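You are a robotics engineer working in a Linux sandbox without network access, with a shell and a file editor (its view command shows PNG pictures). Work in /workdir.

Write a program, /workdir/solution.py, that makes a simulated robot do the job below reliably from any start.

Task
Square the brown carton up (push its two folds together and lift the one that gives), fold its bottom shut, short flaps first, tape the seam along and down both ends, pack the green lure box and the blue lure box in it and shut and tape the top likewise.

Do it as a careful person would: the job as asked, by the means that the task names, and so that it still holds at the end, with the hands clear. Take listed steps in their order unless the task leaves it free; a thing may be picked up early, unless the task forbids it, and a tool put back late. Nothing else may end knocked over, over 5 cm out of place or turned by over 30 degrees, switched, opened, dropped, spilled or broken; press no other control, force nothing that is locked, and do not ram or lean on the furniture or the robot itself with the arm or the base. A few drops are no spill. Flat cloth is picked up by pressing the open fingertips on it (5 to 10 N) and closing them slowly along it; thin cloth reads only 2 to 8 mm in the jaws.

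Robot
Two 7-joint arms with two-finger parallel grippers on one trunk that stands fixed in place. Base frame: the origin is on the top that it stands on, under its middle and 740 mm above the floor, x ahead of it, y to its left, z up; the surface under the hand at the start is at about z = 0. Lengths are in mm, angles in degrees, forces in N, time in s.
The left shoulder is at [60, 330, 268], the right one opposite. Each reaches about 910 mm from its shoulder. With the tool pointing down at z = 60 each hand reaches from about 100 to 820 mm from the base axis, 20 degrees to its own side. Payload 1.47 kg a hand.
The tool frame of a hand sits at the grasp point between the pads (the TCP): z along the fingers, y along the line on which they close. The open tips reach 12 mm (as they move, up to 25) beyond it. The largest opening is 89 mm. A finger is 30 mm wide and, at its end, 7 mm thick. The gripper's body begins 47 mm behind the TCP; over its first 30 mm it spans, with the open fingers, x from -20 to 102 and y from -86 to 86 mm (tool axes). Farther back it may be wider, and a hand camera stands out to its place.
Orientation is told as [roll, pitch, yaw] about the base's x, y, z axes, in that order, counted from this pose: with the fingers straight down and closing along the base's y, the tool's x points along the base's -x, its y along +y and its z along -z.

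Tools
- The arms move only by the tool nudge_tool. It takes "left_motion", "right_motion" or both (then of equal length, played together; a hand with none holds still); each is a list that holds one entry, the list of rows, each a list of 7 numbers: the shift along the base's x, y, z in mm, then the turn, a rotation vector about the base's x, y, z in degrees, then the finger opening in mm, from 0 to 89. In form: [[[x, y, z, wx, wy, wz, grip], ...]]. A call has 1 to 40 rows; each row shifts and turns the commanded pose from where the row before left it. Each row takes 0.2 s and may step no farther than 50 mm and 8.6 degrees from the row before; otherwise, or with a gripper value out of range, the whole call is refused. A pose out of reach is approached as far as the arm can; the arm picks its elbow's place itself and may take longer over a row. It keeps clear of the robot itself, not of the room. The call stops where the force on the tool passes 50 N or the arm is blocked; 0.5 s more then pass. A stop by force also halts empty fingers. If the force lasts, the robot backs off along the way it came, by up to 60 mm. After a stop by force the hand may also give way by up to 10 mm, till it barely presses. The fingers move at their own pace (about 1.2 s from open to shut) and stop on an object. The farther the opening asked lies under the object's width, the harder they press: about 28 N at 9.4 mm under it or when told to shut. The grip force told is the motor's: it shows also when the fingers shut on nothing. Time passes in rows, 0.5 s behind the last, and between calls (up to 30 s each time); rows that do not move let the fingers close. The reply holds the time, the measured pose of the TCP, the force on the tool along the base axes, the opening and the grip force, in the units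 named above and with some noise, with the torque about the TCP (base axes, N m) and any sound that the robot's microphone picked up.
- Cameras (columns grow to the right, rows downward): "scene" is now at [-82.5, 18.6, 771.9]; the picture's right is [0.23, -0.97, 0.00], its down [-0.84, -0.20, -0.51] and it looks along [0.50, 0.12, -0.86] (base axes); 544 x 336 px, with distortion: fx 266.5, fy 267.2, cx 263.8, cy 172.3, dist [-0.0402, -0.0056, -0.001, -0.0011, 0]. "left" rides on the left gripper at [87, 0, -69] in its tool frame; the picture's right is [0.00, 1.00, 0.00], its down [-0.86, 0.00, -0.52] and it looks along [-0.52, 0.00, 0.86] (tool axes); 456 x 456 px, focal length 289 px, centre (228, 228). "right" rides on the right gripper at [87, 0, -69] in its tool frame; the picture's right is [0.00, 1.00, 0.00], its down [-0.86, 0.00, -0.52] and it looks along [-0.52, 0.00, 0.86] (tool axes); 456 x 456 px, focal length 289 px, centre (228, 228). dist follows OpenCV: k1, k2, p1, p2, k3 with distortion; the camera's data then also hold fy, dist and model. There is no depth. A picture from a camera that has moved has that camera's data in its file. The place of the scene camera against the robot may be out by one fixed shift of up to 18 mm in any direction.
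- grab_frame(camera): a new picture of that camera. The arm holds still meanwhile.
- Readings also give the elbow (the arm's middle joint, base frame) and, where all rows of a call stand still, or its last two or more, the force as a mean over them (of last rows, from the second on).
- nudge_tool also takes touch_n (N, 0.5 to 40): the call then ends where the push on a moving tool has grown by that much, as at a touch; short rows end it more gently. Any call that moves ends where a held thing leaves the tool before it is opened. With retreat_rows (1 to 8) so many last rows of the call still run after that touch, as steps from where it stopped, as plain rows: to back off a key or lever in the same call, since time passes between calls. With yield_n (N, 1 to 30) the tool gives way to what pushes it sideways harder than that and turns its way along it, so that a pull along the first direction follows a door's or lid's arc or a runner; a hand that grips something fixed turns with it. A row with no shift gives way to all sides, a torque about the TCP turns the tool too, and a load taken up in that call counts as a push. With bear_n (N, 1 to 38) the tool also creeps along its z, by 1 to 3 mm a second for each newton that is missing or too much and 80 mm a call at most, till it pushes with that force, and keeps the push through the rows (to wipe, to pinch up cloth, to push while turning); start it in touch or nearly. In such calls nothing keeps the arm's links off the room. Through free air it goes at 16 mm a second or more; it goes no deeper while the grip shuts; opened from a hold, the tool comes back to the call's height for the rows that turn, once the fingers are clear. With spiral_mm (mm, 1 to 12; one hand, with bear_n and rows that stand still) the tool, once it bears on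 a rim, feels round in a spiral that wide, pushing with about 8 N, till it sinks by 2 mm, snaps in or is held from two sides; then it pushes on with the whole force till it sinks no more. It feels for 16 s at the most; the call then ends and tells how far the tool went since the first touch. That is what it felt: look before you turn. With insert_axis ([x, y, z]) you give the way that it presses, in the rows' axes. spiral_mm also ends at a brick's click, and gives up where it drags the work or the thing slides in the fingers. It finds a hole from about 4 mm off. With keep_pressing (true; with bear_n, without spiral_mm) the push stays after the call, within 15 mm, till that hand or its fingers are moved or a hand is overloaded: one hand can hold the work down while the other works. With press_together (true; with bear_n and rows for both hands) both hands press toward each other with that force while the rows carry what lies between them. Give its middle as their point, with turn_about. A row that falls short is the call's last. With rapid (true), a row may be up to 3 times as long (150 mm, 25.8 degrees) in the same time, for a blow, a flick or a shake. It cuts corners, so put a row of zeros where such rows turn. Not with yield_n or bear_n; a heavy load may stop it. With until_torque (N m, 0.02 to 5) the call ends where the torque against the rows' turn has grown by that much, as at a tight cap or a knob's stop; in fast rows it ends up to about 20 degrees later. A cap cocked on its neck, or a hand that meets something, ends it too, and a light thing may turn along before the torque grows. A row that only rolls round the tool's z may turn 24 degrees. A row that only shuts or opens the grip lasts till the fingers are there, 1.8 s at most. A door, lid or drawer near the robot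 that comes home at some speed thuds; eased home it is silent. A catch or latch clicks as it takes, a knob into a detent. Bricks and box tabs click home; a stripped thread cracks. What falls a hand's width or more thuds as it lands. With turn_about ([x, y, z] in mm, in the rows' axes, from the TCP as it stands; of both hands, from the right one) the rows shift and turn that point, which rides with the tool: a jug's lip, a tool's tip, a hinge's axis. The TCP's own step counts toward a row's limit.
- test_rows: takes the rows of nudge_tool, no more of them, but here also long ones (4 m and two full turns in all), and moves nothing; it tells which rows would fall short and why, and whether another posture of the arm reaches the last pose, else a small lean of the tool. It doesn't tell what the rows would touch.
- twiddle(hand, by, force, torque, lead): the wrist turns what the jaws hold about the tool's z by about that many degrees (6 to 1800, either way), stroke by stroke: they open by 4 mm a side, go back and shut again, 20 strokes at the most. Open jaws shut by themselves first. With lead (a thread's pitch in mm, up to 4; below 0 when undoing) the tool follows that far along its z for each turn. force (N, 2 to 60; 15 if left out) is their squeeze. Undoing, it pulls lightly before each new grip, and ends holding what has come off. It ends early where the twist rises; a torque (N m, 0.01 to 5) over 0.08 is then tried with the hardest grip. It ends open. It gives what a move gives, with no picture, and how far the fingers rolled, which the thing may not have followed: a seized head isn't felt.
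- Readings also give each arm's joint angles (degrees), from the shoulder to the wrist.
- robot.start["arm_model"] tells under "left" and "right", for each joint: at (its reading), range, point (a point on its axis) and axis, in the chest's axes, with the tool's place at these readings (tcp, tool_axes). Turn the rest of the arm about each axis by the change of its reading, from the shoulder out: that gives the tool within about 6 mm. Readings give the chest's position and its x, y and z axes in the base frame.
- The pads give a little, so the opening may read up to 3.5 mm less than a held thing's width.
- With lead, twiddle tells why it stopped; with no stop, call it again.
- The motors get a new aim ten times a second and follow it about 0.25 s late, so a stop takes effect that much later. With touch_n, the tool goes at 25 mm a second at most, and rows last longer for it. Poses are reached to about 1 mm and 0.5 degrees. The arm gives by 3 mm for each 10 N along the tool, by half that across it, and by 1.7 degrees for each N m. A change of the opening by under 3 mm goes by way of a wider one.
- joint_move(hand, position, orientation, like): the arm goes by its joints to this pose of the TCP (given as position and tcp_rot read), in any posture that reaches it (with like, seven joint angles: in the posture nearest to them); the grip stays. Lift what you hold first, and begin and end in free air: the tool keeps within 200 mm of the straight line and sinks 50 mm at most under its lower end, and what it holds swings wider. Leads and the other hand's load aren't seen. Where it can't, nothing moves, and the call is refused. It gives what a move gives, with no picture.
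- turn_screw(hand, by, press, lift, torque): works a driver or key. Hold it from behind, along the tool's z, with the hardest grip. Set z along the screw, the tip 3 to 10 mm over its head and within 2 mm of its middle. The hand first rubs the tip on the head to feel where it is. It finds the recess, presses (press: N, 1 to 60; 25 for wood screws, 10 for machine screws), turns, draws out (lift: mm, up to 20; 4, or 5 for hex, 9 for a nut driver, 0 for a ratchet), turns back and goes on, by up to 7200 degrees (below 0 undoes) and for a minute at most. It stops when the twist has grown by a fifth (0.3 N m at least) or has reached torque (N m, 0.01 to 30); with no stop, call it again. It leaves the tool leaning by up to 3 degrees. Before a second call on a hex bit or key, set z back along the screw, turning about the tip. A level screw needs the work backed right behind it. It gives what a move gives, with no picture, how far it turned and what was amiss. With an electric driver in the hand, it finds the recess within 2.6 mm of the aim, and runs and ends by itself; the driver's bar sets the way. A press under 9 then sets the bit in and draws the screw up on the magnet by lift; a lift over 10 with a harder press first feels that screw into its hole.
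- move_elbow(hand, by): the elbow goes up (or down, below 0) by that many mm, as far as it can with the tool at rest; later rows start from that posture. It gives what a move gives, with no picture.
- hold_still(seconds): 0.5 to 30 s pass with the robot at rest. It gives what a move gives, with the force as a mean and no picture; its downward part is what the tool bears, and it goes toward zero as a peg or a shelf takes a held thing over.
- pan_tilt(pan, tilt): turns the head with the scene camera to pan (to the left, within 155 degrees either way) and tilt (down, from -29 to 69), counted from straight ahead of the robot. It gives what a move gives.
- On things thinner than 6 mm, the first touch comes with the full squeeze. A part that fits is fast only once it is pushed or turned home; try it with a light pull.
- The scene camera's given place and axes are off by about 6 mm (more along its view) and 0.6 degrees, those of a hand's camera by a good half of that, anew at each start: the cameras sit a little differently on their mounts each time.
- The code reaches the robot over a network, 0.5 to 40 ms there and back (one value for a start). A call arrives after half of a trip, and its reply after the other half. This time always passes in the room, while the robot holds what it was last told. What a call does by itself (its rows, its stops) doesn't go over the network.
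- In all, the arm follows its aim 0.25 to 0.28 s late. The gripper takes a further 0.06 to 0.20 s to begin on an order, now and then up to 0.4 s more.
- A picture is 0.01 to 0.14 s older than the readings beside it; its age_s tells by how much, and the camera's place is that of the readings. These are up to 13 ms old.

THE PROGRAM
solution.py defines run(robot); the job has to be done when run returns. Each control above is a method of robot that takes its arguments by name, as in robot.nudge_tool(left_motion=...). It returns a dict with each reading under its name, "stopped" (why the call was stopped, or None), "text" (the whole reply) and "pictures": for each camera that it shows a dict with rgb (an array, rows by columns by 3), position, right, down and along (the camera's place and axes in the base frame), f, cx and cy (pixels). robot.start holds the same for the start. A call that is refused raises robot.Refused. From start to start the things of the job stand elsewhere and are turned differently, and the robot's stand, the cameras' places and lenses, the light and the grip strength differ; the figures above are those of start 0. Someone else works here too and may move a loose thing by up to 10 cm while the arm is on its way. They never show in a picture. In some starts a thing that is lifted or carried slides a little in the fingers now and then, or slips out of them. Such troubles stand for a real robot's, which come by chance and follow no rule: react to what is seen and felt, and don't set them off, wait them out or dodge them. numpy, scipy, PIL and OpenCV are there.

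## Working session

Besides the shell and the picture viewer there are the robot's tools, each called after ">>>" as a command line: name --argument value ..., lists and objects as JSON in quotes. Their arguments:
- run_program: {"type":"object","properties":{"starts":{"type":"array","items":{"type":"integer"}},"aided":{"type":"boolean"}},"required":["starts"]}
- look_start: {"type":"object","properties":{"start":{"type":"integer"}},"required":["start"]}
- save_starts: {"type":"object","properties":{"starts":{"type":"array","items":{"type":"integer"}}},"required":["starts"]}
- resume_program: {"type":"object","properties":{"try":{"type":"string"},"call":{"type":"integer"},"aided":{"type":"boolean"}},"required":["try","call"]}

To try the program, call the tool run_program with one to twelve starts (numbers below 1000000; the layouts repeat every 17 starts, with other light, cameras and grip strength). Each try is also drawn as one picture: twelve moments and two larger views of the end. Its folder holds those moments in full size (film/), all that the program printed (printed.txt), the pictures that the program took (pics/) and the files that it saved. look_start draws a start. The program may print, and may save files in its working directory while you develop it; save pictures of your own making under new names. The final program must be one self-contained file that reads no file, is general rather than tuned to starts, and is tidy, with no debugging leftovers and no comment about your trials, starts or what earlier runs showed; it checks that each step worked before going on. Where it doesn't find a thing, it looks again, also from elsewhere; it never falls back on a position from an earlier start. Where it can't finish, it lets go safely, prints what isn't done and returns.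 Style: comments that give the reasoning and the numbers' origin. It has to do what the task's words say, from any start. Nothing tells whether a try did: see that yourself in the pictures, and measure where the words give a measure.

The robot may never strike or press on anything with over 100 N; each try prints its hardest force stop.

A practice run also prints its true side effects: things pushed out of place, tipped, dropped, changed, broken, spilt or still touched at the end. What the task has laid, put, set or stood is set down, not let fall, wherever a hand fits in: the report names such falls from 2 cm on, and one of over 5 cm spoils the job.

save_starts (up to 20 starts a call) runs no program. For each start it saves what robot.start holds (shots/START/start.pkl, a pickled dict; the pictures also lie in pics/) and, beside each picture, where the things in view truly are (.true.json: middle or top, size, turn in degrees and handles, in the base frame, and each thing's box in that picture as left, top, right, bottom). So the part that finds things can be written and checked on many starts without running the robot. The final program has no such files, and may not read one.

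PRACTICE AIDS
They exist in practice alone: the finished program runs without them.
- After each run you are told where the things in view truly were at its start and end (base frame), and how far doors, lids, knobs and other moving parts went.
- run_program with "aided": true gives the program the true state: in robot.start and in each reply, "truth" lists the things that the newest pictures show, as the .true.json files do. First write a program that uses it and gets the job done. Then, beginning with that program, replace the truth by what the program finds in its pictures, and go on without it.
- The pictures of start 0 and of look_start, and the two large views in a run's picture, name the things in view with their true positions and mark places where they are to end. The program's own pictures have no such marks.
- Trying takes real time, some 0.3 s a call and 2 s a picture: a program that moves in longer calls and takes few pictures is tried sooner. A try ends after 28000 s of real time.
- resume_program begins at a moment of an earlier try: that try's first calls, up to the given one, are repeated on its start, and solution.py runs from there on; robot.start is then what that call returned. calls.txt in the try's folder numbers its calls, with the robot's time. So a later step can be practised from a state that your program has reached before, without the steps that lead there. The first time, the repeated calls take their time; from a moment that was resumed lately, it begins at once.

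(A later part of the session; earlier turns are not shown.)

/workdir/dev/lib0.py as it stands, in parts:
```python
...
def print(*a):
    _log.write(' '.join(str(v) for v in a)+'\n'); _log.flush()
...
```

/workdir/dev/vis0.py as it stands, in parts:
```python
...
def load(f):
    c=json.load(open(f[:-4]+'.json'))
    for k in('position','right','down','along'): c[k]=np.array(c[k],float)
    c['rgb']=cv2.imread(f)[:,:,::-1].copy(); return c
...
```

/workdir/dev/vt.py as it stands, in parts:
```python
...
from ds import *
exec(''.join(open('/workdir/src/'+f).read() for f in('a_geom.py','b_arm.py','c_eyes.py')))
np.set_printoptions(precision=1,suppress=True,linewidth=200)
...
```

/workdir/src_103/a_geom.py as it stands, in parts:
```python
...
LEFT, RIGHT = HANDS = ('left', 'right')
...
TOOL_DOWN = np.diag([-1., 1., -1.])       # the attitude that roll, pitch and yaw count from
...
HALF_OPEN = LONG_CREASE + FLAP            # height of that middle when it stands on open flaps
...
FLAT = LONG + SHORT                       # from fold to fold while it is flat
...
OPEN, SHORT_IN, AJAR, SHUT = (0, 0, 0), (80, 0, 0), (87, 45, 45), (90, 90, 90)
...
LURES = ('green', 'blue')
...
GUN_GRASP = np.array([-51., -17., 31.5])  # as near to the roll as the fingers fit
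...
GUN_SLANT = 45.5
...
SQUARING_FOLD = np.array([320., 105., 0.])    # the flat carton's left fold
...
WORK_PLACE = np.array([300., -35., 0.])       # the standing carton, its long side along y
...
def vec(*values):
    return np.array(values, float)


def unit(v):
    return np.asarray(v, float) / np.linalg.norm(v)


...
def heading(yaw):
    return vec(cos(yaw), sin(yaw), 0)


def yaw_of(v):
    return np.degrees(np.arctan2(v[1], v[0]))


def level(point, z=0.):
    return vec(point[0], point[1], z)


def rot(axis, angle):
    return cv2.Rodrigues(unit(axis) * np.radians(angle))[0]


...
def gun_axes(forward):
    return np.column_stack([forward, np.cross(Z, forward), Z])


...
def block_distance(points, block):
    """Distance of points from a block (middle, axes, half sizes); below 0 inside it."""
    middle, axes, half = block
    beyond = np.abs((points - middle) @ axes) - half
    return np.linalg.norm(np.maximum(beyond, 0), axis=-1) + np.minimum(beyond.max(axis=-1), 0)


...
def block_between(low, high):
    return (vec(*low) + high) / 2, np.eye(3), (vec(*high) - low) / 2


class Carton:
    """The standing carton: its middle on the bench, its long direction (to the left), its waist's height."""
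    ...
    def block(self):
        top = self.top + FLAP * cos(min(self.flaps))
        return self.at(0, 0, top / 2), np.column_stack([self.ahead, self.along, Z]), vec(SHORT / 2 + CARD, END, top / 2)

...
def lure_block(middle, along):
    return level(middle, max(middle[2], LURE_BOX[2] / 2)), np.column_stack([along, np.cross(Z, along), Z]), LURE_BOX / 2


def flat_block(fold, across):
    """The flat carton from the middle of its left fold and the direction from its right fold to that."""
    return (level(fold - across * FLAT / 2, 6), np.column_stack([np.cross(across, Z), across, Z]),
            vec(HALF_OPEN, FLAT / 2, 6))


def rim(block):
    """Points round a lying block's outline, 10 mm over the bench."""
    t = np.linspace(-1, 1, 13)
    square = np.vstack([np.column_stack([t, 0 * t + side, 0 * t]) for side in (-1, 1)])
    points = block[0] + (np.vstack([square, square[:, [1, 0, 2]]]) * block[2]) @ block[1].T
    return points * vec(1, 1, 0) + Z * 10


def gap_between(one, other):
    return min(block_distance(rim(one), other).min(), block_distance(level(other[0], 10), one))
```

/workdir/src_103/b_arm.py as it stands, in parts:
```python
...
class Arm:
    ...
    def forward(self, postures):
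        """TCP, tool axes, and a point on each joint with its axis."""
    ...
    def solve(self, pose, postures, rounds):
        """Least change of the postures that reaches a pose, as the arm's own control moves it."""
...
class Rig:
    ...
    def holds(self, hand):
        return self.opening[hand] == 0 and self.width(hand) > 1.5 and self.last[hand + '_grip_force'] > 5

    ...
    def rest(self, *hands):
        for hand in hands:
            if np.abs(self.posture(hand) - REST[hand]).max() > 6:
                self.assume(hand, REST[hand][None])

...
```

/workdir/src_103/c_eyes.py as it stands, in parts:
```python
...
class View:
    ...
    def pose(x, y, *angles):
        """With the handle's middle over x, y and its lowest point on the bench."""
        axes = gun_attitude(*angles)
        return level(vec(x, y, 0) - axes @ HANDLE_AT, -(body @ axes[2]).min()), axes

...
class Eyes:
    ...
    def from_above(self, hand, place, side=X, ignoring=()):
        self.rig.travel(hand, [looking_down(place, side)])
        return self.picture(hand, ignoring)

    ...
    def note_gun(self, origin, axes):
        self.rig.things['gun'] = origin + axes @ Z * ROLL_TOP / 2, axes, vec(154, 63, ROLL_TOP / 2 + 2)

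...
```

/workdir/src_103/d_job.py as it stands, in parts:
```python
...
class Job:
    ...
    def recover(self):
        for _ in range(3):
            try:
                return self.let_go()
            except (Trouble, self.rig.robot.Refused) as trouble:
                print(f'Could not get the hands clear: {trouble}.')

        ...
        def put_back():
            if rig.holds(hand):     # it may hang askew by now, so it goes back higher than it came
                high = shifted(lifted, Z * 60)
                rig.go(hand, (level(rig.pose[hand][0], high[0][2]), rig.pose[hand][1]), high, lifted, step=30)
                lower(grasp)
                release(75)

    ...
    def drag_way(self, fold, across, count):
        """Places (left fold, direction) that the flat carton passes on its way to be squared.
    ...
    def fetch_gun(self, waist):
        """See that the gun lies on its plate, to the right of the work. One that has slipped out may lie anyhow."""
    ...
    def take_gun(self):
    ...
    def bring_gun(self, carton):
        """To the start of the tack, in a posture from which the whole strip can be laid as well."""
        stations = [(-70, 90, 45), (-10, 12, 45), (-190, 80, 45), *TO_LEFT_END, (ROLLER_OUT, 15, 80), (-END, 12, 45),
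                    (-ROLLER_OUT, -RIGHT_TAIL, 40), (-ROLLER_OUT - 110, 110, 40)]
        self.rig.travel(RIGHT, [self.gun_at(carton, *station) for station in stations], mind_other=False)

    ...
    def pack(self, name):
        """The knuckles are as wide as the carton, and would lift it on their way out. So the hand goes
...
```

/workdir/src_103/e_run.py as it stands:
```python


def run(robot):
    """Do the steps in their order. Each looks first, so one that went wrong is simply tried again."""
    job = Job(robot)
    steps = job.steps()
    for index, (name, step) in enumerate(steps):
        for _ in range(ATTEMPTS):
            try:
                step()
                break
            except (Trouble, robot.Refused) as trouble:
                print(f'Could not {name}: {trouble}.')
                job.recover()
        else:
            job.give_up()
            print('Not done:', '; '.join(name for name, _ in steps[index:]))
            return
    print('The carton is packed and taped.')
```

View /workdir/v/a.png

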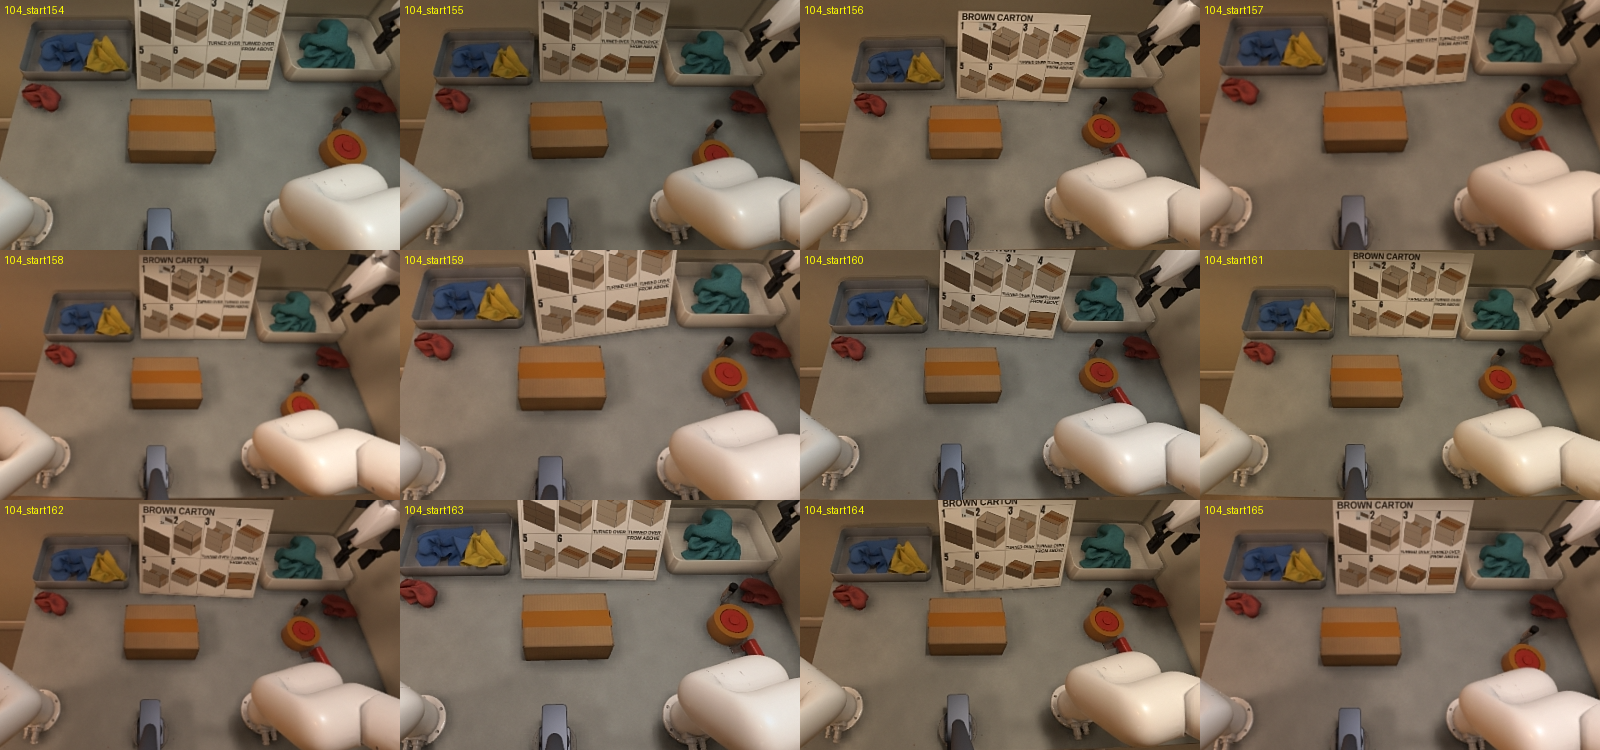

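```bash
cd /workdir/dev; cat fake.py; cat off.py; grep -l -E "uniform|random" *.py; ls -t *.py | head -20 | tr '\n' ' '; python3 - <<'E'
import json,glob,os
import numpy as np
L={}
for s in sorted(map(int,os.listdir('/workdir/shots'))):
    for f in glob.glob(f'/workdir/shots/{s}/pics/*.true.json'):
        t=json.load(open(f))
        for x in (t if isinstance(t,list) else t.get('things',t)):
            L.setdefault(s%17,{}).setdefault(x['name'],x)
for k in sorted(L):
    print(k,*[f"{n[:5]} {np.round(L[k][n]['centre'][:2]).astype(int)} {L[k][n].get('yaw')}" if n in L[k] else '-' for n in('brown carton','green lure box','blue lure box','red tape gun','carton leaflet','washing basket')],sep=' | ')
E
```

```text
"""kinematic dry run of the whole job"""
import sys,pickle,json,time,numpy as np,os
os.chdir('/tmp')
src=''.join(open('/workdir/src/'+f).read() for f in('a_geom.py','b_arm.py'))+'''
class Eyes: pass
'''+open('/workdir/src/d_job.py').read()
exec(src)
np.set_printoptions(precision=0,suppress=True,linewidth=200)
class Fake:
    class Refused(Exception): pass
    def __init__(s,n):
        s.start=pickle.load(open(f'/workdir/shots/{n}/start.pkl','rb')); s.st=dict(s.start); s.worst={}; s.t=0
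        s.q={h:vec(*s.st[h+'_joint angles']) for h in HANDS}; s.g={h:89 for h in HANDS}
    def rep(s,stop=None,text=''):
        for h in HANDS:
            p,R=[v[0] for v in s.rig.arm[h].forward(s.q[h][None])[:2]]
            s.st[h+'_position']=p; s.st[h+'_tcp_rot']=Rotation.from_matrix(R@TOOL_DOWN.T).as_euler('xyz',degrees=True); s.st[h+'_joint angles']=s.q[h]
            s.st[h+'_width']=s.g[h] if s.g[h]>0 else s.held; s.st[h+'_wrist_force']=vec(0,14*SIDE[h],0)
        s.st['stopped']=stop; s.st['text']=text; return dict(s.st)
    def note(s,k,v):
        f=sys._getframe()
        while f and (f.f_code.co_name in('note','check','nudge_tool','joint_move','call','move','go','shift','travel','set_grip','rest','<lambda>')): f=f.f_back
        if v<s.worst.get(k,(999,))[0]: s.worst[k]=(round(v),f.f_code.co_name+':'+src.split('\n')[f.f_lineno-1].strip()[:50])
    def check(s):
        B={h:s.rig.arm[h].balls(s.q[h][None],s.rig.load[h]) for h in HANDS}
        a,b=B[LEFT],B[RIGHT]
        s.note('arms',(np.linalg.norm(a[0][0][:,None]-b[0][0],axis=2)-a[1][:,None]-b[1]).min())
        for h in HANDS:
            arm=s.rig.arm[h]; s.note('room',arm.clearance(s.q[h][None],ROOM)[0]); s.note('limit',np.minimum(s.q[h]-arm.low,arm.high-s.q[h]).min())
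    def nudge_tool(s,**k):
        hs=[h for h in HANDS if h+'_motion' in k]; P={h:s.rig.pose[h] for h in hs}; rows={h:k[h+'_motion'][0] for h in hs}; n=len(rows[hs[0]]); assert n<=40
        touch='touch_n' in k and k['touch_n']!=6 and not(k['touch_n']==5 and len(hs)==2)
        if touch: n=max(1,int(n*.55)) if n<35 else 5
        for i in range(n):
            for h in hs:
                r=np.array(rows[h][i]); assert np.linalg.norm(r[:3])<=50 and np.linalg.norm(r[3:6])<=8.6 and 0<=r[6]<=89,r
                P[h]=(P[h][0]+r[:3],cv2.Rodrigues(np.radians(r[3:6]))[0]@P[h][1]); s.g[h]=r[6]
                q,e=s.rig.arm[h].solve(P[h],s.q[h][None],8); s.note('jump',40-np.abs(q[0]-s.q[h]).max()); s.q[h]=q[0]
                if e[0]>2: return s.rep(None,'out of reach')
            s.check(); s.t+=.2
        s.t+=.5
        return s.rep('as was asked' if touch else None)
    def joint_move(s,hand,position,orientation,like):
        q0=s.q[hand]
        for t in np.linspace(0,1,12): s.q[hand]=q0+(np.array(like)-q0)*t; s.check()
        s.t+=4
        if VERB: print('     jm',hand,np.array(position),np.array(like))
        return s.rep()
    def test_rows(s,**k): return {'text':'every row is in reach'}
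    def hold_still(s,seconds): s.t+=seconds; return s.rep()
    def pan_tilt(s,**k): return s.rep()
class FE:
    def __init__(s,rig,n):
        s.rig=rig; T=json.load(open(f'/workdir/shots/{n}/pics/000_scene.true.json'))['things']; s.T={t['name']:t for t in T}
        t=s.T['brown carton inside']; s.u=heading(t['yaw']+180); v=np.cross(s.u,Z)
        s.f=level(t['top'])+v*41+s.u*110
    def survey(s):
        for n in LURES:
            t=s.T[n+' lure box']; s.rig.things[n]=lure_block(t['centre'],heading(t['yaw']))
        s.gun(); s.flat()
    def lure(s,n,hand=None):
        if n not in s.rig.things: s.rig.things[n]=lure_block(*s.parked)
        b=s.rig.things[n]; s.rig.robot.held=50; return b[0],b[1][:,0]
    def picture(s,h): pass
    def calibrate(s,v): pass
    def held_gun(s,o,a): axes=upright(X,-46).T; return -axes@GUN_GRASP,axes
    def gun(s):
        t=s.T.get('red tape gun',{'yaw':0,'centre':[220,-520,0]}); a=heading(t['yaw']); c=level(t['centre']); c,a=getattr(s,'g',(c,a)); s.rig.things['gun']=(c+Z*29,np.column_stack([a,np.cross(Z,a),Z]),vec(154,63,29)); return c,a
    def flat(s):
        if s.rig.robot.dragged: s.f,s.u=SQUARING_FOLD,Y
        s.rig.things['carton']=flat_block(s.f,s.u); return s.f,s.u
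    def lying(s):
        s.flat()
        if s.step<5: return s.f,s.u,2
        b=flat_block(s.f,s.u); s.rig.things['carton']=(b[0]+Z*55,b[1],b[2]+Z*55); return s.f,s.u,50
    def end_walls(s): return vec(252,70,0),vec(335,-138,0)
    def standing(s,w,skewed=False):
        c=Carton(WORK_PLACE,Y,w) if s.step!=6 or hasattr(s,'sq') else Carton(vec(293,-34,0),heading(112),w,22); s.sq=1
        s.rig.things['carton']=c.block(w+HALF_OPEN); return c
    def debug(s): pass
def why(rig,hand,poses,other):
    arm=rig.arm[hand]; st,m=arm.postures_for(poses,rig.posture(hand),other)
    print('   why',hand,len(st),np.sort(m)[::-1][:5])
    path=[poses[0]]+[p for a,b in zip(poses,poses[1:]) for p in blend(a,b,steps_between(a,b,35,10))]
    for k in np.argsort(-m)[:3]:
        q=st[k][None]; W={}
        for i,p in enumerate(path):
            b=q; q,e=arm.solve(p,q,4); mid,rad=arm.balls(q)
            d={'lim':3*np.minimum(q-arm.low,arm.high-q).min(),'jump':110-2.5*np.abs(q-b).max(),'err':999 if e[0]<2 else -999,'ped':arm.clearance(q,ROOM[:1])[0]}
            for j,bl in enumerate(ROOM): d[f'R{j}']=(block_distance(mid[0],bl)-rad).min()
            if other is not None: d['other']=(np.linalg.norm(mid[0][:,None]-other[0],axis=2)-rad[:,None]-other[1]).min()
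            for a,v in d.items():
                if v<25 and v<W.get(a,(999,))[0]: W[a]=(round(v),i,p[0],q[0])
        print('     ',st[k],W)
_tr=Rig.travel
def travel(self,hand,poses,mind_other=True):
    if WHY and self.arm[hand].postures_for(poses,self.posture(hand),self.balls(OTHER[hand]) if mind_other else None)[1].max(initial=-999)<10: why(self,hand,poses,self.balls(OTHER[hand]) if mind_other else None)
    _tr(self,hand,poses,mind_other)
Rig.travel=travel
WHY='-w' in sys.argv
Rig.press=lambda self,*a,**k:0
VERB='-v' in sys.argv
_n=Fake.nudge_tool
def nudge_tool(s,**k):
    if 'bear_n' in k: s.dragged=True
    return _n(s,**k)
Fake.nudge_tool=nudge_tool
def go(n,only=None):
    r=Fake(n); r.dragged=False; job=Job.__new__(Job); job.rig=r.rig=Rig(r); job.eyes=FE(job.rig,n); job.gun_home=job.put_back=None
    def pp(*a): job.eyes.parked=Job.parking_place(job,*a); return job.eyes.parked
    def sg(goal): r.held=28; Job.slide_gun(job,goal); r.held=22; job.eyes.g=goal; print(n,'   slid gun')
    job.parking_place=pp; job.slide_gun=sg
    for i,(name,step) in enumerate(job.steps()):
        if only and i not in only: continue
        r.worst={}; job.eyes.step=i; r.held={9:22,14:22,15:22}.get(i,3.6); t0=time.time()
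        try: step(); err=''
        except Trouble as e:
            import traceback; err='!! '+str(e)+' @ '+' / '.join(src.split('\n')[f.lineno-1].strip()[:60] for f in traceback.extract_tb(e.__traceback__)[1:-1] if f.filename=='<string>')
        bad={k:v for k,v in r.worst.items() if v[0]<{'limit':4,'jump':15}.get(k,8)}
        if VERB or err or bad: print(n,i,name,f'sim {r.t:.0f} cpu {time.time()-t0:.1f}',{k:v[0] for k,v in r.worst.items()},bad or '',err)
        if err: break
if __name__=='__main__':
    only=[int(x) for x in os.environ['ONLY'].split(',')] if 'ONLY' in os.environ else None
    for n in [int(a) for a in sys.argv[1:] if a[0]!='-']: go(n,only)
import pickle,os,builtins
os.chdir('/tmp')
exec(open('/workdir/dev/lib0.py').read().replace("def print","def _p"));exec(open('/workdir/dev/kin.py').read());exec(open('/workdir/dev/plan.py').read())
_s=pickle.load(open('/workdir/shots/7/start.pkl','rb'))
AR=Arm(_s['arm_model']['right'],A(0,0,267.8));AL=Arm(_s['arm_model']['left'],A(0,0,267.8))
np.set_printoptions(precision=0,suppress=True,linewidth=200)
def rep(res):
    for sc,q,qe,m in res: print('  ',round(sc),q,qe,m)
e7.py
h_cycles.py
h_edge.py
h_held.py
plan.py
t16.py
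t18.py
t19.py
t20.py
t24.py
t5.py
t8.py
h_catch.py ends.py starts.py t10.py t9.py t8.py t5.py t7.py t6.py harness.py t4.py t3.py t2.py held.py h_held.py h_once.py t1.py h_edge.py e40.py h_cycles.py 0 | - | green [296 145] 12.0 | blue  [223 287] 149.0 | red t [ 189 -512] 12.0 | carto [ 585 -163] -86.0 | washi [622 264] -90.0
1 | brown [223 -57] -63.0 | green [ 79 181] 120.0 | blue  [270 210] -160.0 | red t [ 214 -524] 13.0 | carto [ 569 -143] -90.0 | washi [622 264] -90.0
2 | - | green [273  93] -157.0 | blue  [276 251] -31.0 | - | carto [ 620 -151] -90.0 | washi [622 264] -90.0
3 | - | green [201  44] -157.0 | blue  [188 212] 109.0 | red t [ 239 -555] 17.0 | carto [ 550 -220] -93.0 | washi [622 214] -90.0
4 | - | green [215 125] -12.0 | blue  [106 224] 7.0 | - | carto [ 551 -158] -83.0 | washi [622 264] -90.0
5 | - | green [280  98] 86.0 | blue  [240 286] -128.0 | - | carto [ 620 -151] -90.0 | washi [622 264] -90.0
6 | - | green [229  78] -177.0 | blue  [218 293] -147.0 | - | carto [ 576 -156] -81.0 | washi [622 264] -90.0
7 | - | green [192 120] 162.0 | blue  [249 267] 92.0 | red t [ 275 -505] 17.0 | carto [ 596 -173] -96.0 | washi [622 264] -90.0
8 | - | green [312 116] -176.0 | blue  [295 238] -19.0 | - | carto [ 617 -185] -91.0 | washi [622 264] -90.0
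9 | - | green [262 151] 1.0 | blue  [255 330] -124.0 | - | carto [ 574 -167] -93.0 | washi [622 264] -90.0
10 | - | green [239 184] 12.0 | blue  [215 334] 152.0 | red t [ 187 -471] 7.0 | carto [ 584 -113] -91.0 | -
11 | - | green [227 159] 157.0 | blue  [273 327] 38.0 | - | carto [ 565 -162] -87.0 | washi [622 264] -90.0
12 | - | green [311 236] -118.0 | blue  [183 260] 107.0 | red t [ 177 -525] 1.0 | carto [ 584 -159] -89.0 | washi [622 264] -90.0
13 | - | green [299 163] 111.0 | blue  [111 149] -171.0 | - | carto [ 583 -216] -82.0 | washi [622 214] -90.0
14 | - | green [220 101] -159.0 | blue  [290 314] -31.0 | red t [ 199 -486] -13.0 | carto [ 589 -159] -94.0 | washi [622 264] -90.0
15 | - | green [254 130] 178.0 | blue  [240 268] 136.0 | red t [ 189 -530] 20.0 | carto [ 610 -163] -94.0 | washi [622 264] -90.0
16 | brown [ 152 -102] -107.0 | green [129 113] -36.0 | blue  [299 316] -98.0 | - | carto [ 556 -166] -92.0 | washi [622 264] -90.0
```

```bash
cd /workdir/dev; nproc; sed -n 200,260p ../src/a_geom.py; cat > mc.py <<'E'
"""planning dry run on random layouts"""
import os
os.environ['OMP_NUM_THREADS']=os.environ['OPENBLAS_NUM_THREADS']='1'
import sys,pickle,time,traceback,numpy as np
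src=''.join(open('/workdir/src/'+f).read() for f in('a_geom.py','b_arm.py','c_eyes.py','d_job.py'))
exec(src); cv2.setNumThreads(1)
np.set_printoptions(precision=0,suppress=True,linewidth=200)
SH=[s for s in sorted(map(int,os.listdir('/workdir/shots')))]
def layout(seed):
    r=np.random.RandomState(seed); dy=r.choice([0,0,0,0,-50,50])
    fixed=[block_between((-100,-45,0),(8,45,130))]
    feet=[vec(60,330,0),vec(60,-330,0)]
    sock=block_between((385,310+dy,0),(490,415+dy,50))
    def free(b,others,g=8): return all(gap_between(b,o)>g for o in others) and all(block_distance(level(f,b[0][2]),b)>64 for f in feet)
    while True:
        yaw=90+r.uniform(-30,30)+r.choice([0]*7+[90,-90,180]); u=heading(yaw)
        mid=vec(r.uniform(128,290),r.uniform(-235,-30)+dy,0) if abs(yaw-90)>31 else vec(r.uniform(115,270),r.uniform(-235,-115)+dy,0)
        f=mid+u*FLAT/2; cb=flat_block(f,u)
        if free(cb,fixed,0) and rim(cb)[:,0].max()<470 and rim(cb)[:,0].min()>-45: break
    L={}
    for n,(y0,y1) in zip(LURES,((60,250),(150,345))):
        for k in range(9999):
            b=lure_block(vec(r.uniform(70,330),r.uniform(y0,y1)+dy,0),heading(r.uniform(0,180)))
            if free(b,fixed+[cb,sock]+list(L.values()),12) and rim(b)[:,1].max()<425+dy: break
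        L[n]=b
    while True:
        g=vec(r.uniform(170,300),r.uniform(-545,-480)+dy,0),heading(r.uniform(-25,35))
        gb=(g[0]+Z*29,gun_axes(g[1]),vec(154,63,29))
        if free(gb,[cb]): break
    return dict(f=f,u=u,L=L,g=g,dy=dy,shot=SH[r.randint(len(SH))])
def show(W): return f"carton {(W['f']-W['u']*FLAT/2)[:2]} y{yaw_of(W['u']):.0f} "+' '.join(f"{n} {b[0][:2]} y{yaw_of(b[1][:,0]):.0f}" for n,b in W['L'].items())+f" gun {W['g'][0][:2]} y{yaw_of(W['g'][1]):.0f} dy{W['dy']}"
class Fake:
    class Refused(Exception): pass
    def __init__(s,W):
        s.start=pickle.load(open(f"/workdir/shots/{W['shot']}/start.pkl",'rb')); s.st=dict(s.start); s.held=50
        s.q={h:vec(*s.st[h+'_joint angles']) for h in HANDS}; s.g={h:89 for h in HANDS}
    def rep(s,stop=None,text=''):
        for h in HANDS:
            p,R=[v[0] for v in s.rig.arm[h].forward(s.q[h][None])[:2]]
            s.st[h+'_position']=p; s.st[h+'_tcp_rot']=Rotation.from_matrix(R@TOOL_DOWN.T).as_euler('xyz',degrees=True); s.st[h+'_joint angles']=s.q[h]
            s.st[h+'_width']=s.g[h] if s.g[h]>0 else s.held; s.st[h+'_grip_force']=0 if s.g[h] else 25
        s.st['stopped']=stop; s.st['text']=text; return dict(s.st)
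    def nudge_tool(s,**k):
        hs=[h for h in HANDS if h+'_motion' in k]; P={h:s.rig.pose[h] for h in hs}; rows={h:k[h+'_motion'][0] for h in hs}; n=len(rows[hs[0]]); assert n<=40
        touch=k.get('touch_n',9)<=5
        if touch: n=max(1,int(n*.55))
        for i in range(n):
            for h in hs:
                r=np.array(rows[h][i]); assert np.linalg.norm(r[:3])<=50 and np.linalg.norm(r[3:6])<=8.6 and 0<=r[6]<=89,r
                P[h]=(P[h][0]+r[:3],cv2.Rodrigues(np.radians(r[3:6]))[0]@P[h][1]); s.g[h]=r[6]
                q,e=s.rig.arm[h].solve(P[h],s.q[h][None],8); s.q[h]=q[0]
                if e[0]>2: return s.rep(None,'out of reach')
        return s.rep('as was asked' if touch else None)
    def joint_move(s,hand,position,orientation,like): s.q[hand]=np.array(like); return s.rep()
    def test_rows(s,**k): return {'text':'every row is in reach'}
    def hold_still(s,seconds): return s.rep()
    def pan_tilt(s,**k): return s.rep()
class FE(Eyes):
    def picture(s,*a,**k): pass
    def lure(s,n): b=s.rig.things[n]=s.W['L'][n]; s.rig.robot.held=50; return b[0],b[1][:,0]
    def lure_below(s,h,b,r): return b[0],b[1][:,0]
    def lure_centred(s,h): return True
    def holds_lure(s,*a): return False
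    def gun(s,search=True): o,f=s.W['g']; s.note_gun(o,gun_axes(f)); return o,f
    def held_gun(s,on_bench=False): return GUN_SLANT,GUN_GRASP
    def lying(s,opened=False): s.rig.things['carton']=flat_block(s.W['f'],s.W['u']); return s.W['f'],s.W['u'],2
    def standing(s,w,*st,**k): c=Carton(WORK_PLACE,Y,w,0,st[0]); s.rig.things['carton']=c.block(); return c
    def calibrate(s,place,sides):
        s.lying()
        for side in sides: s.from_above(LEFT,place,side)
        s.rig.rest(LEFT)
class FJ(Job):
    def carry_lure(s,name,plan,height,opening):
        h=Job.carry_lure(s,name,plan,height,opening); end,lean=plan[4],plan[3]; cam=unit(level(end[1][:,0]))
        s.W['L'][name]=lure_block(level(end[0]+cam*2.2*lean),cam); s.ev.append(f'carry-{name[0]}{h[0].upper()}{lean or ""}'); return h
    def drag(s,top,goal,along,turn,force=8):
        name=min(LURES,key=lambda n:np.linalg.norm(s.W['L'][n][0]-top)); s.dragging=True
        try: Job.drag(s,top,goal,along,turn,force)
        finally: s.dragging=False
        others=[b for n,b in s.W['L'].items() if n!=name]+[flat_block(s.W['f'],s.W['u'])]
        g=min(gap_between(lure_block(level(top+(goal-top)*t),rot(Z,turn*t)@along),o) for t in np.linspace(0,1,9) for o in others)
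        s.W['L'][name]=lure_block(level(goal),rot(Z,turn)@along); s.ev.append(f'drag-{name[0]}({np.linalg.norm(level(goal-top)):.0f},{turn:.0f},gap{g:.0f})')
    def slide(s,options,*a):
        Job.slide(s,options,*a)
        if not s.dragging:
            way=[flat_block(*p) for p in s.drag_way(s.W['f'],s.W['u'],10)]
            g=[min(gap_between(b,block_between((-100,-45,0),(8,45,130))) for b in way)]+[min(block_distance(vec(60,y,b[0][2]),b)-62 for b in way) for y in(330,-330)]
            s.W['f'],s.W['u']=SQUARING_FOLD,Y; s.ev.append('slide'+(f'!bump{np.array(g)}' if min(g)<-8 else ''))
    def slide_gun(s,goal): s.rig.robot.held=28; Job.slide_gun(s,goal); s.rig.robot.held=22; s.W['g']=goal; s.ev.append('slidegun')
def go(seed):
    W=layout(seed); txt=show(W); r=Fake(W); job=FJ(r); r.rig=job.rig; job.eyes=FE(job.rig); job.W=job.eyes.W=W; job.ev=[]; job.dragging=False
    def gun():
        r.held=22; c=job.eyes.standing(HALF_OPEN,AJAR); job.fetch_gun(HALF_OPEN); job.take_gun(); job.bring_gun(c); job.put_back()
    ok=True; t0=time.time()
    for i,step in enumerate([job.survey,job.aim_camera,gun,lambda:job.pack('green'),lambda:job.pack('blue'),job.tidy_gun]):
        for k in range(3):
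            try: step(); break
            except Trouble as e:
                job.ev.append(f'[{i} {e} @'+'/'.join(f.name for f in traceback.extract_tb(e.__traceback__)[1:] if f.filename=='<string>')+']'); job.recover()
        else: ok=False; break
        job.ev.append('|')
    return f"{'ok  ' if ok else 'FAIL'} {seed} {txt} {time.time()-t0:.0f}s :: "+' '.join(k for k,_ in itertools.groupby(job.ev))
if __name__=='__main__':
    import multiprocessing as mp
    seeds=range(int(sys.argv[1]),int(sys.argv[2])) if len(sys.argv)==3 and sys.argv[1]!='-s' else map(int,sys.argv[2:])
    with mp.Pool(os.cpu_count()) as p:
        for l in p.imap(go,seeds): print(l,flush=True)
E
time timeout 550 python3 mc.py 0 16 | cut -c1-330
```

```text
2
    def at(self, ahead, along, height):
        return self.middle + self.ahead * ahead + self.along * along + Z * height

    def block(self):
        top = self.top + FLAP * cos(min(self.flaps))
        return self.at(0, 0, top / 2), np.column_stack([self.ahead, self.along, Z]), vec(SHORT / 2 + CARD, END, top / 2)

    def on_flap(self, outward, axes, angle, radius, opening=0., aside=0.):
        """The pose in which the fingertips touch an upper flap from outside, folded in by an angle.

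        radius counts from the crease to the tips' inner edge, which keeps its place on the card and so does
        not drag the carton. aside counts along the crease (to the left on a long flap, ahead on a short one)."""
        if abs(outward @ self.along) > .5:
            crease = self.at(aside, 0, self.waist + SHORT_CREASE) + outward * (LONG + CARD) / 2
        else:
            crease = self.at(0, aside, self.waist + LONG_CREASE) + outward * (SHORT + CARD) / 2
        up, out = Z * cos(angle) - outward * sin(angle), Z * sin(angle) + outward * cos(angle)
        tips = np.array([axes @ vec(x, y * (7 + opening / 2), tip_length(opening)) for x in (-15, 15) for y in (-1, 1)])
        tcp = crease + up * radius - axes @ vec(-15 * np.sign(axes[:, 0] @ outward), 0, tip_length(opening))
        return tcp + out * (CARD / 2 - ((tcp + tips - crease) @ out).min()), axes


def lure_block(middle, along):
    return level(middle, max(middle[2], LURE_BOX[2] / 2)), np.column_stack([along, np.cross(Z, along), Z]), LURE_BOX / 2


def flat_block(fold, across):
    """The flat carton from the middle of its left fold and the direction from its right fold to that."""
    return (level(fold - across * FLAT / 2, 6), np.column_stack([np.cross(across, Z), across, Z]),
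            vec(HALF_OPEN, FLAT / 2, 6))


def rim(block):
    """Points round a lying block's outline, 10 mm over the bench."""
    t = np.linspace(-1, 1, 13)
    square = np.vstack([np.column_stack([t, 0 * t + side, 0 * t]) for side in (-1, 1)])
    points = block[0] + (np.vstack([square, square[:, [1, 0, 2]]]) * block[2]) @ block[1].T
    return points * vec(1, 1, 0) + Z * 10


def gap_between(one, other):
    return min(block_distance(rim(one), other).min(), block_distance(level(other[0], 10), one))
ok   0 carton [ 245. -245.] y94 green [239.  80.] y172 blue [278. 201.] y122 gun [ 264. -557.] y7 dy-50 6s :: | carry-bR carry-gL slide | carry-gL | carry-bR |
ok   1 carton [215. -99.] y-80 green [278. 294.] y56 blue [ 92. 208.] y31 gun [ 284. -489.] y0 dy50 11s :: | carry-gR slide | slidegun | carry-gL | drag-b(91,29,gap57) carry-bL | slidegun |
ok   2 carton [ 217. -146.] y-19 green [179. 123.] y37 blue [231. 253.] y24 gun [ 237. -533.] y22 dy0 7s :: | carry-bR carry-gR slide!bump[ 24. 200. -22.] | slidegun | carry-gL | carry-bL | slidegun |
ok   3 carton [ 266. -154.] y83 green [305. 221.] y68 blue [164. 194.] y73 gun [ 231. -527.] y-7 dy0 6s :: | carry-gL14 slide | slidegun | carry-gL | carry-bR | slidegun |
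ok   4 carton [ 266. -149.] y114 green [ 72. 108.] y78 blue [273. 189.] y155 gun [ 298. -534.] y11 dy0 4s :: | carry-bR slide | carry-gL | carry-bL |
ok   5 carton [ 242. -124.] y94 green [122. 192.] y104 blue [261. 331.] y123 gun [ 225. -508.] y-12 dy0 6s :: | carry-bL14 slide | slidegun | carry-gR | carry-bL | slidegun |
ok   6 carton [ 242. -230.] y117 green [ 98. 173.] y95 blue [179. 215.] y112 gun [ 277. -518.] y28 dy0 6s :: | carry-bR slide | slidegun | carry-gR | carry-bR |
ok   7 carton [ 267. -230.] y107 green [150.  60.] y16 blue [296. 165.] y71 gun [ 258. -551.] y17 dy-50 7s :: | carry-bR carry-gR slide | slidegun | carry-gL | carry-bR | slidegun |
FAIL 8 carton [ 269. -126.] y-119 green [131.  62.] y77 blue [175. 252.] y86 gun [ 242. -510.] y21 dy0 3s :: | [1 there is no room to set the green lure box aside @aim_camera/place_flat/make_room/set_aside/parking_place]
ok   9 carton [ 236. -173.] y-22 green [253.  83.] y125 blue [279. 292.] y31 gun [ 238. -534.] y14 dy-50 4s :: | carry-gL slide!bump[ 36. 203. -34.] | carry-gL | carry-bL |
ok   10 carton [ 219. -166.] y-29 green [177.  75.] y154 blue [184. 174.] y132 gun [ 188. -495.] y25 dy0 6s :: | carry-bR carry-gL slide!bump[ 24. 202. -30.] | carry-gL | carry-bR |
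ok   11 carton [ 226. -173.] y117 green [274. 172.] y133 blue [245. 339.] y178 gun [ 271. -543.] y30 dy0 7s :: [0 a pose is out of reach @survey/go/move] | carry-gR slide | slidegun | carry-gL | carry-bL14 carry-bL | slidegun |
ok   12 carton [ 247. -235.] y119 green [206. 165.] y87 blue [ 75. 176.] y21 gun [ 276. -526.] y19 dy0 9s :: | carry-gL14 slide | slidegun | carry-gR | carry-bR26 carry-bL |
ok   13 carton [ 243. -119.] y96 green [272. 182.] y130 blue [ 79. 208.] y11 gun [ 281. -521.] y16 dy0 8s :: | carry-gR slide | carry-gR | carry-bR26 carry-bL |
ok   14 carton [ 250. -234.] y115 green [153. 162.] y40 blue [280. 217.] y97 gun [ 291. -521.] y20 dy0 7s :: | carry-bL14 slide | slidegun | carry-gR | carry-bL |
ok   15 carton [217. -33.] y166 green [180. 218.] y127 blue [283. 317.] y106 gun [ 277. -500.] y-5 dy0 7s :: | carry-bL14 carry-gR slide | slidegun | carry-gR | carry-bL | slidegun |
real	0m52.835s
user	1m39.962s
sys	0m2.478s
```

```bash
cd /workdir; cat src/a_geom.py src/b_arm.py src/c_eyes.py src/d_job.py src/e_run.py > solution.py; wc -l solution.py src/*; python3 -c "import ast;ast.parse(open('solution.py').read())"; cat dev/mc.py
```

```text
  2136 solution.py
   241 src/a_geom.py
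   324 src/b_arm.py
   567 src/c_eyes.py
   985 src/d_job.py
    19 src/e_run.py
  4272 total
"""planning dry run on random layouts"""
import os
os.environ['OMP_NUM_THREADS']=os.environ['OPENBLAS_NUM_THREADS']='1'
import sys,pickle,time,traceback,numpy as np
src=''.join(open('/workdir/src/'+f).read() for f in('a_geom.py','b_arm.py','c_eyes.py','d_job.py'))
exec(src); cv2.setNumThreads(1)
np.set_printoptions(precision=0,suppress=True,linewidth=200)
SH=[s for s in sorted(map(int,os.listdir('/workdir/shots')))]
def layout(seed):
    r=np.random.RandomState(seed); dy=r.choice([0,0,0,0,-50,50])
    fixed=[block_between((-100,-45,0),(8,45,130))]
    feet=[vec(60,330,0),vec(60,-330,0)]
    sock=block_between((385,310+dy,0),(490,415+dy,50))
    def free(b,others,g=8): return all(gap_between(b,o)>g for o in others) and all(block_distance(level(f,b[0][2]),b)>64 for f in feet)
    while True:
        yaw=90+r.uniform(-30,30)+r.choice([0]*7+[90,-90,180]); u=heading(yaw)
        mid=vec(r.uniform(128,290),r.uniform(-235,-30)+dy,0) if abs(yaw-90)>31 else vec(r.uniform(115,270),r.uniform(-235,-115)+dy,0)
        f=mid+u*FLAT/2; cb=flat_block(f,u)
        if free(cb,fixed,0) and rim(cb)[:,0].max()<470 and rim(cb)[:,0].min()>-45: break
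    L={}
    for n,(y0,y1) in zip(LURES,((60,250),(150,345))):
        for k in range(9999):
            b=lure_block(vec(r.uniform(70,330),r.uniform(y0,y1)+dy,0),heading(r.uniform(0,180)))
            if free(b,fixed+[cb,sock]+list(L.values()),12) and rim(b)[:,1].max()<425+dy: break
        L[n]=b
    while True:
        g=vec(r.uniform(170,300),r.uniform(-545,-480)+dy,0),heading(r.uniform(-25,35))
        gb=(g[0]+Z*29,gun_axes(g[1]),vec(154,63,29))
        if free(gb,[cb]): break
    return dict(f=f,u=u,L=L,g=g,dy=dy,shot=SH[r.randint(len(SH))])
def show(W): return f"carton {(W['f']-W['u']*FLAT/2)[:2]} y{yaw_of(W['u']):.0f} "+' '.join(f"{n} {b[0][:2]} y{yaw_of(b[1][:,0]):.0f}" for n,b in W['L'].items())+f" gun {W['g'][0][:2]} y{yaw_of(W['g'][1]):.0f} dy{W['dy']}"
class Fake:
    class Refused(Exception): pass
    def __init__(s,W):
        s.start=pickle.load(open(f"/workdir/shots/{W['shot']}/start.pkl",'rb')); s.st=dict(s.start); s.held=50
        s.q={h:vec(*s.st[h+'_joint angles']) for h in HANDS}; s.g={h:89 for h in HANDS}
    def rep(s,stop=None,text=''):
        for h in HANDS:
            p,R=[v[0] for v in s.rig.arm[h].forward(s.q[h][None])[:2]]
            s.st[h+'_position']=p; s.st[h+'_tcp_rot']=Rotation.from_matrix(R@TOOL_DOWN.T).as_euler('xyz',degrees=True); s.st[h+'_joint angles']=s.q[h]
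            s.st[h+'_width']=s.g[h] if s.g[h]>0 else s.held; s.st[h+'_grip_force']=0 if s.g[h] else 25
        s.st['stopped']=stop; s.st['text']=text; return dict(s.st)
    def nudge_tool(s,**k):
        hs=[h for h in HANDS if h+'_motion' in k]; P={h:s.rig.pose[h] for h in hs}; rows={h:k[h+'_motion'][0] for h in hs}; n=len(rows[hs[0]]); assert n<=40
        touch=k.get('touch_n',9)<=5
        if touch: n=max(1,int(n*.55))
        for i in range(n):
            for h in hs:
                r=np.array(rows[h][i]); assert np.linalg.norm(r[:3])<=50 and np.linalg.norm(r[3:6])<=8.6 and 0<=r[6]<=89,r
                P[h]=(P[h][0]+r[:3],cv2.Rodrigues(np.radians(r[3:6]))[0]@P[h][1]); s.g[h]=r[6]
                q,e=s.rig.arm[h].solve(P[h],s.q[h][None],8); s.q[h]=q[0]
                if e[0]>2: return s.rep(None,'out of reach')
        return s.rep('as was asked' if touch else None)
    def joint_move(s,hand,position,orientation,like): s.q[hand]=np.array(like); return s.rep()
    def test_rows(s,**k): return {'text':'every row is in reach'}
    def hold_still(s,seconds): return s.rep()
    def pan_tilt(s,**k): return s.rep()
class FE(Eyes):
    def picture(s,*a,**k): pass
    def lure(s,n): b=s.rig.things[n]=s.W['L'][n]; s.rig.robot.held=50; return b[0],b[1][:,0]
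    def lure_below(s,h,b,r): return b[0],b[1][:,0]
    def lure_centred(s,h): return True
    def holds_lure(s,*a): return False
    def gun(s,search=True): o,f=s.W['g']; s.note_gun(o,gun_axes(f)); return o,f
    def held_gun(s,on_bench=False): return GUN_SLANT,GUN_GRASP
    def lying(s,opened=False): s.rig.things['carton']=flat_block(s.W['f'],s.W['u']); return s.W['f'],s.W['u'],2
    def standing(s,w,*st,**k): c=Carton(WORK_PLACE,Y,w,0,st[0]); s.rig.things['carton']=c.block(); return c
    def calibrate(s,place,sides):
        s.lying()
        for side in sides: s.from_above(LEFT,place,side)
        s.rig.rest(LEFT)
class FJ(Job):
    def carry_lure(s,name,plan,height,opening):
        h=Job.carry_lure(s,name,plan,height,opening); end,lean=plan[4],plan[3]; cam=unit(level(end[1][:,0]))
        s.W['L'][name]=lure_block(level(end[0]+cam*2.2*lean),cam); s.ev.append(f'carry-{name[0]}{h[0].upper()}{lean or ""}'); return h
    def drag(s,top,goal,along,turn,force=8):
        name=min(LURES,key=lambda n:np.linalg.norm(s.W['L'][n][0]-top)); s.dragging=True
        try: Job.drag(s,top,goal,along,turn,force)
        finally: s.dragging=False
        others=[b for n,b in s.W['L'].items() if n!=name]+[flat_block(s.W['f'],s.W['u'])]
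        g=min(gap_between(lure_block(level(top+(goal-top)*t),rot(Z,turn*t)@along),o) for t in np.linspace(0,1,9) for o in others)
        s.W['L'][name]=lure_block(level(goal),rot(Z,turn)@along); s.ev.append(f'drag-{name[0]}({np.linalg.norm(level(goal-top)):.0f},{turn:.0f},gap{g:.0f})')
    def slide(s,options,*a):
        Job.slide(s,options,*a)
        if not s.dragging:
            way=[flat_block(*p) for p in s.drag_way(s.W['f'],s.W['u'],10)]
            g=[min(gap_between(b,block_between((-100,-45,0),(8,45,130))) for b in way)]+[min(block_distance(vec(60,y,b[0][2]),b)-62 for b in way) for y in(330,-330)]
            s.W['f'],s.W['u']=SQUARING_FOLD,Y; s.ev.append('slide'+(f'!bump{np.array(g)}' if min(g)<-8 else ''))
    def slide_gun(s,goal): s.rig.robot.held=28; Job.slide_gun(s,goal); s.rig.robot.held=22; s.W['g']=goal; s.ev.append('slidegun')
def go(seed):
    W=layout(seed); txt=show(W); r=Fake(W); job=FJ(r); r.rig=job.rig; job.eyes=FE(job.rig); job.W=job.eyes.W=W; job.ev=[]; job.dragging=False
    def gun():
        r.held=22; c=job.eyes.standing(HALF_OPEN,AJAR); job.fetch_gun(HALF_OPEN); job.take_gun(); job.bring_gun(c); job.put_back()
    ok=True; t0=time.time()
    for i,step in enumerate([job.survey,job.aim_camera,gun,lambda:job.pack('green'),lambda:job.pack('blue'),job.tidy_gun]):
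        for k in range(3):
            try: step(); break
            except Trouble as e:
                job.ev.append(f'[{i} {e} @'+'/'.join(f.name for f in traceback.extract_tb(e.__traceback__)[1:] if f.filename=='<string>')+']'); job.recover()
        else: ok=False; break
        job.ev.append('|')
    return f"{'ok  ' if ok else 'FAIL'} {seed} {txt} {time.time()-t0:.0f}s :: "+' '.join(k for k,_ in itertools.groupby(job.ev))
if __name__=='__main__':
    import multiprocessing as mp
    seeds=range(int(sys.argv[1]),int(sys.argv[2])) if len(sys.argv)==3 and sys.argv[1]!='-s' else map(int,sys.argv[2:])
    with mp.Pool(os.cpu_count()) as p:
        for l in p.imap(go,seeds): print(l,flush=True)
```

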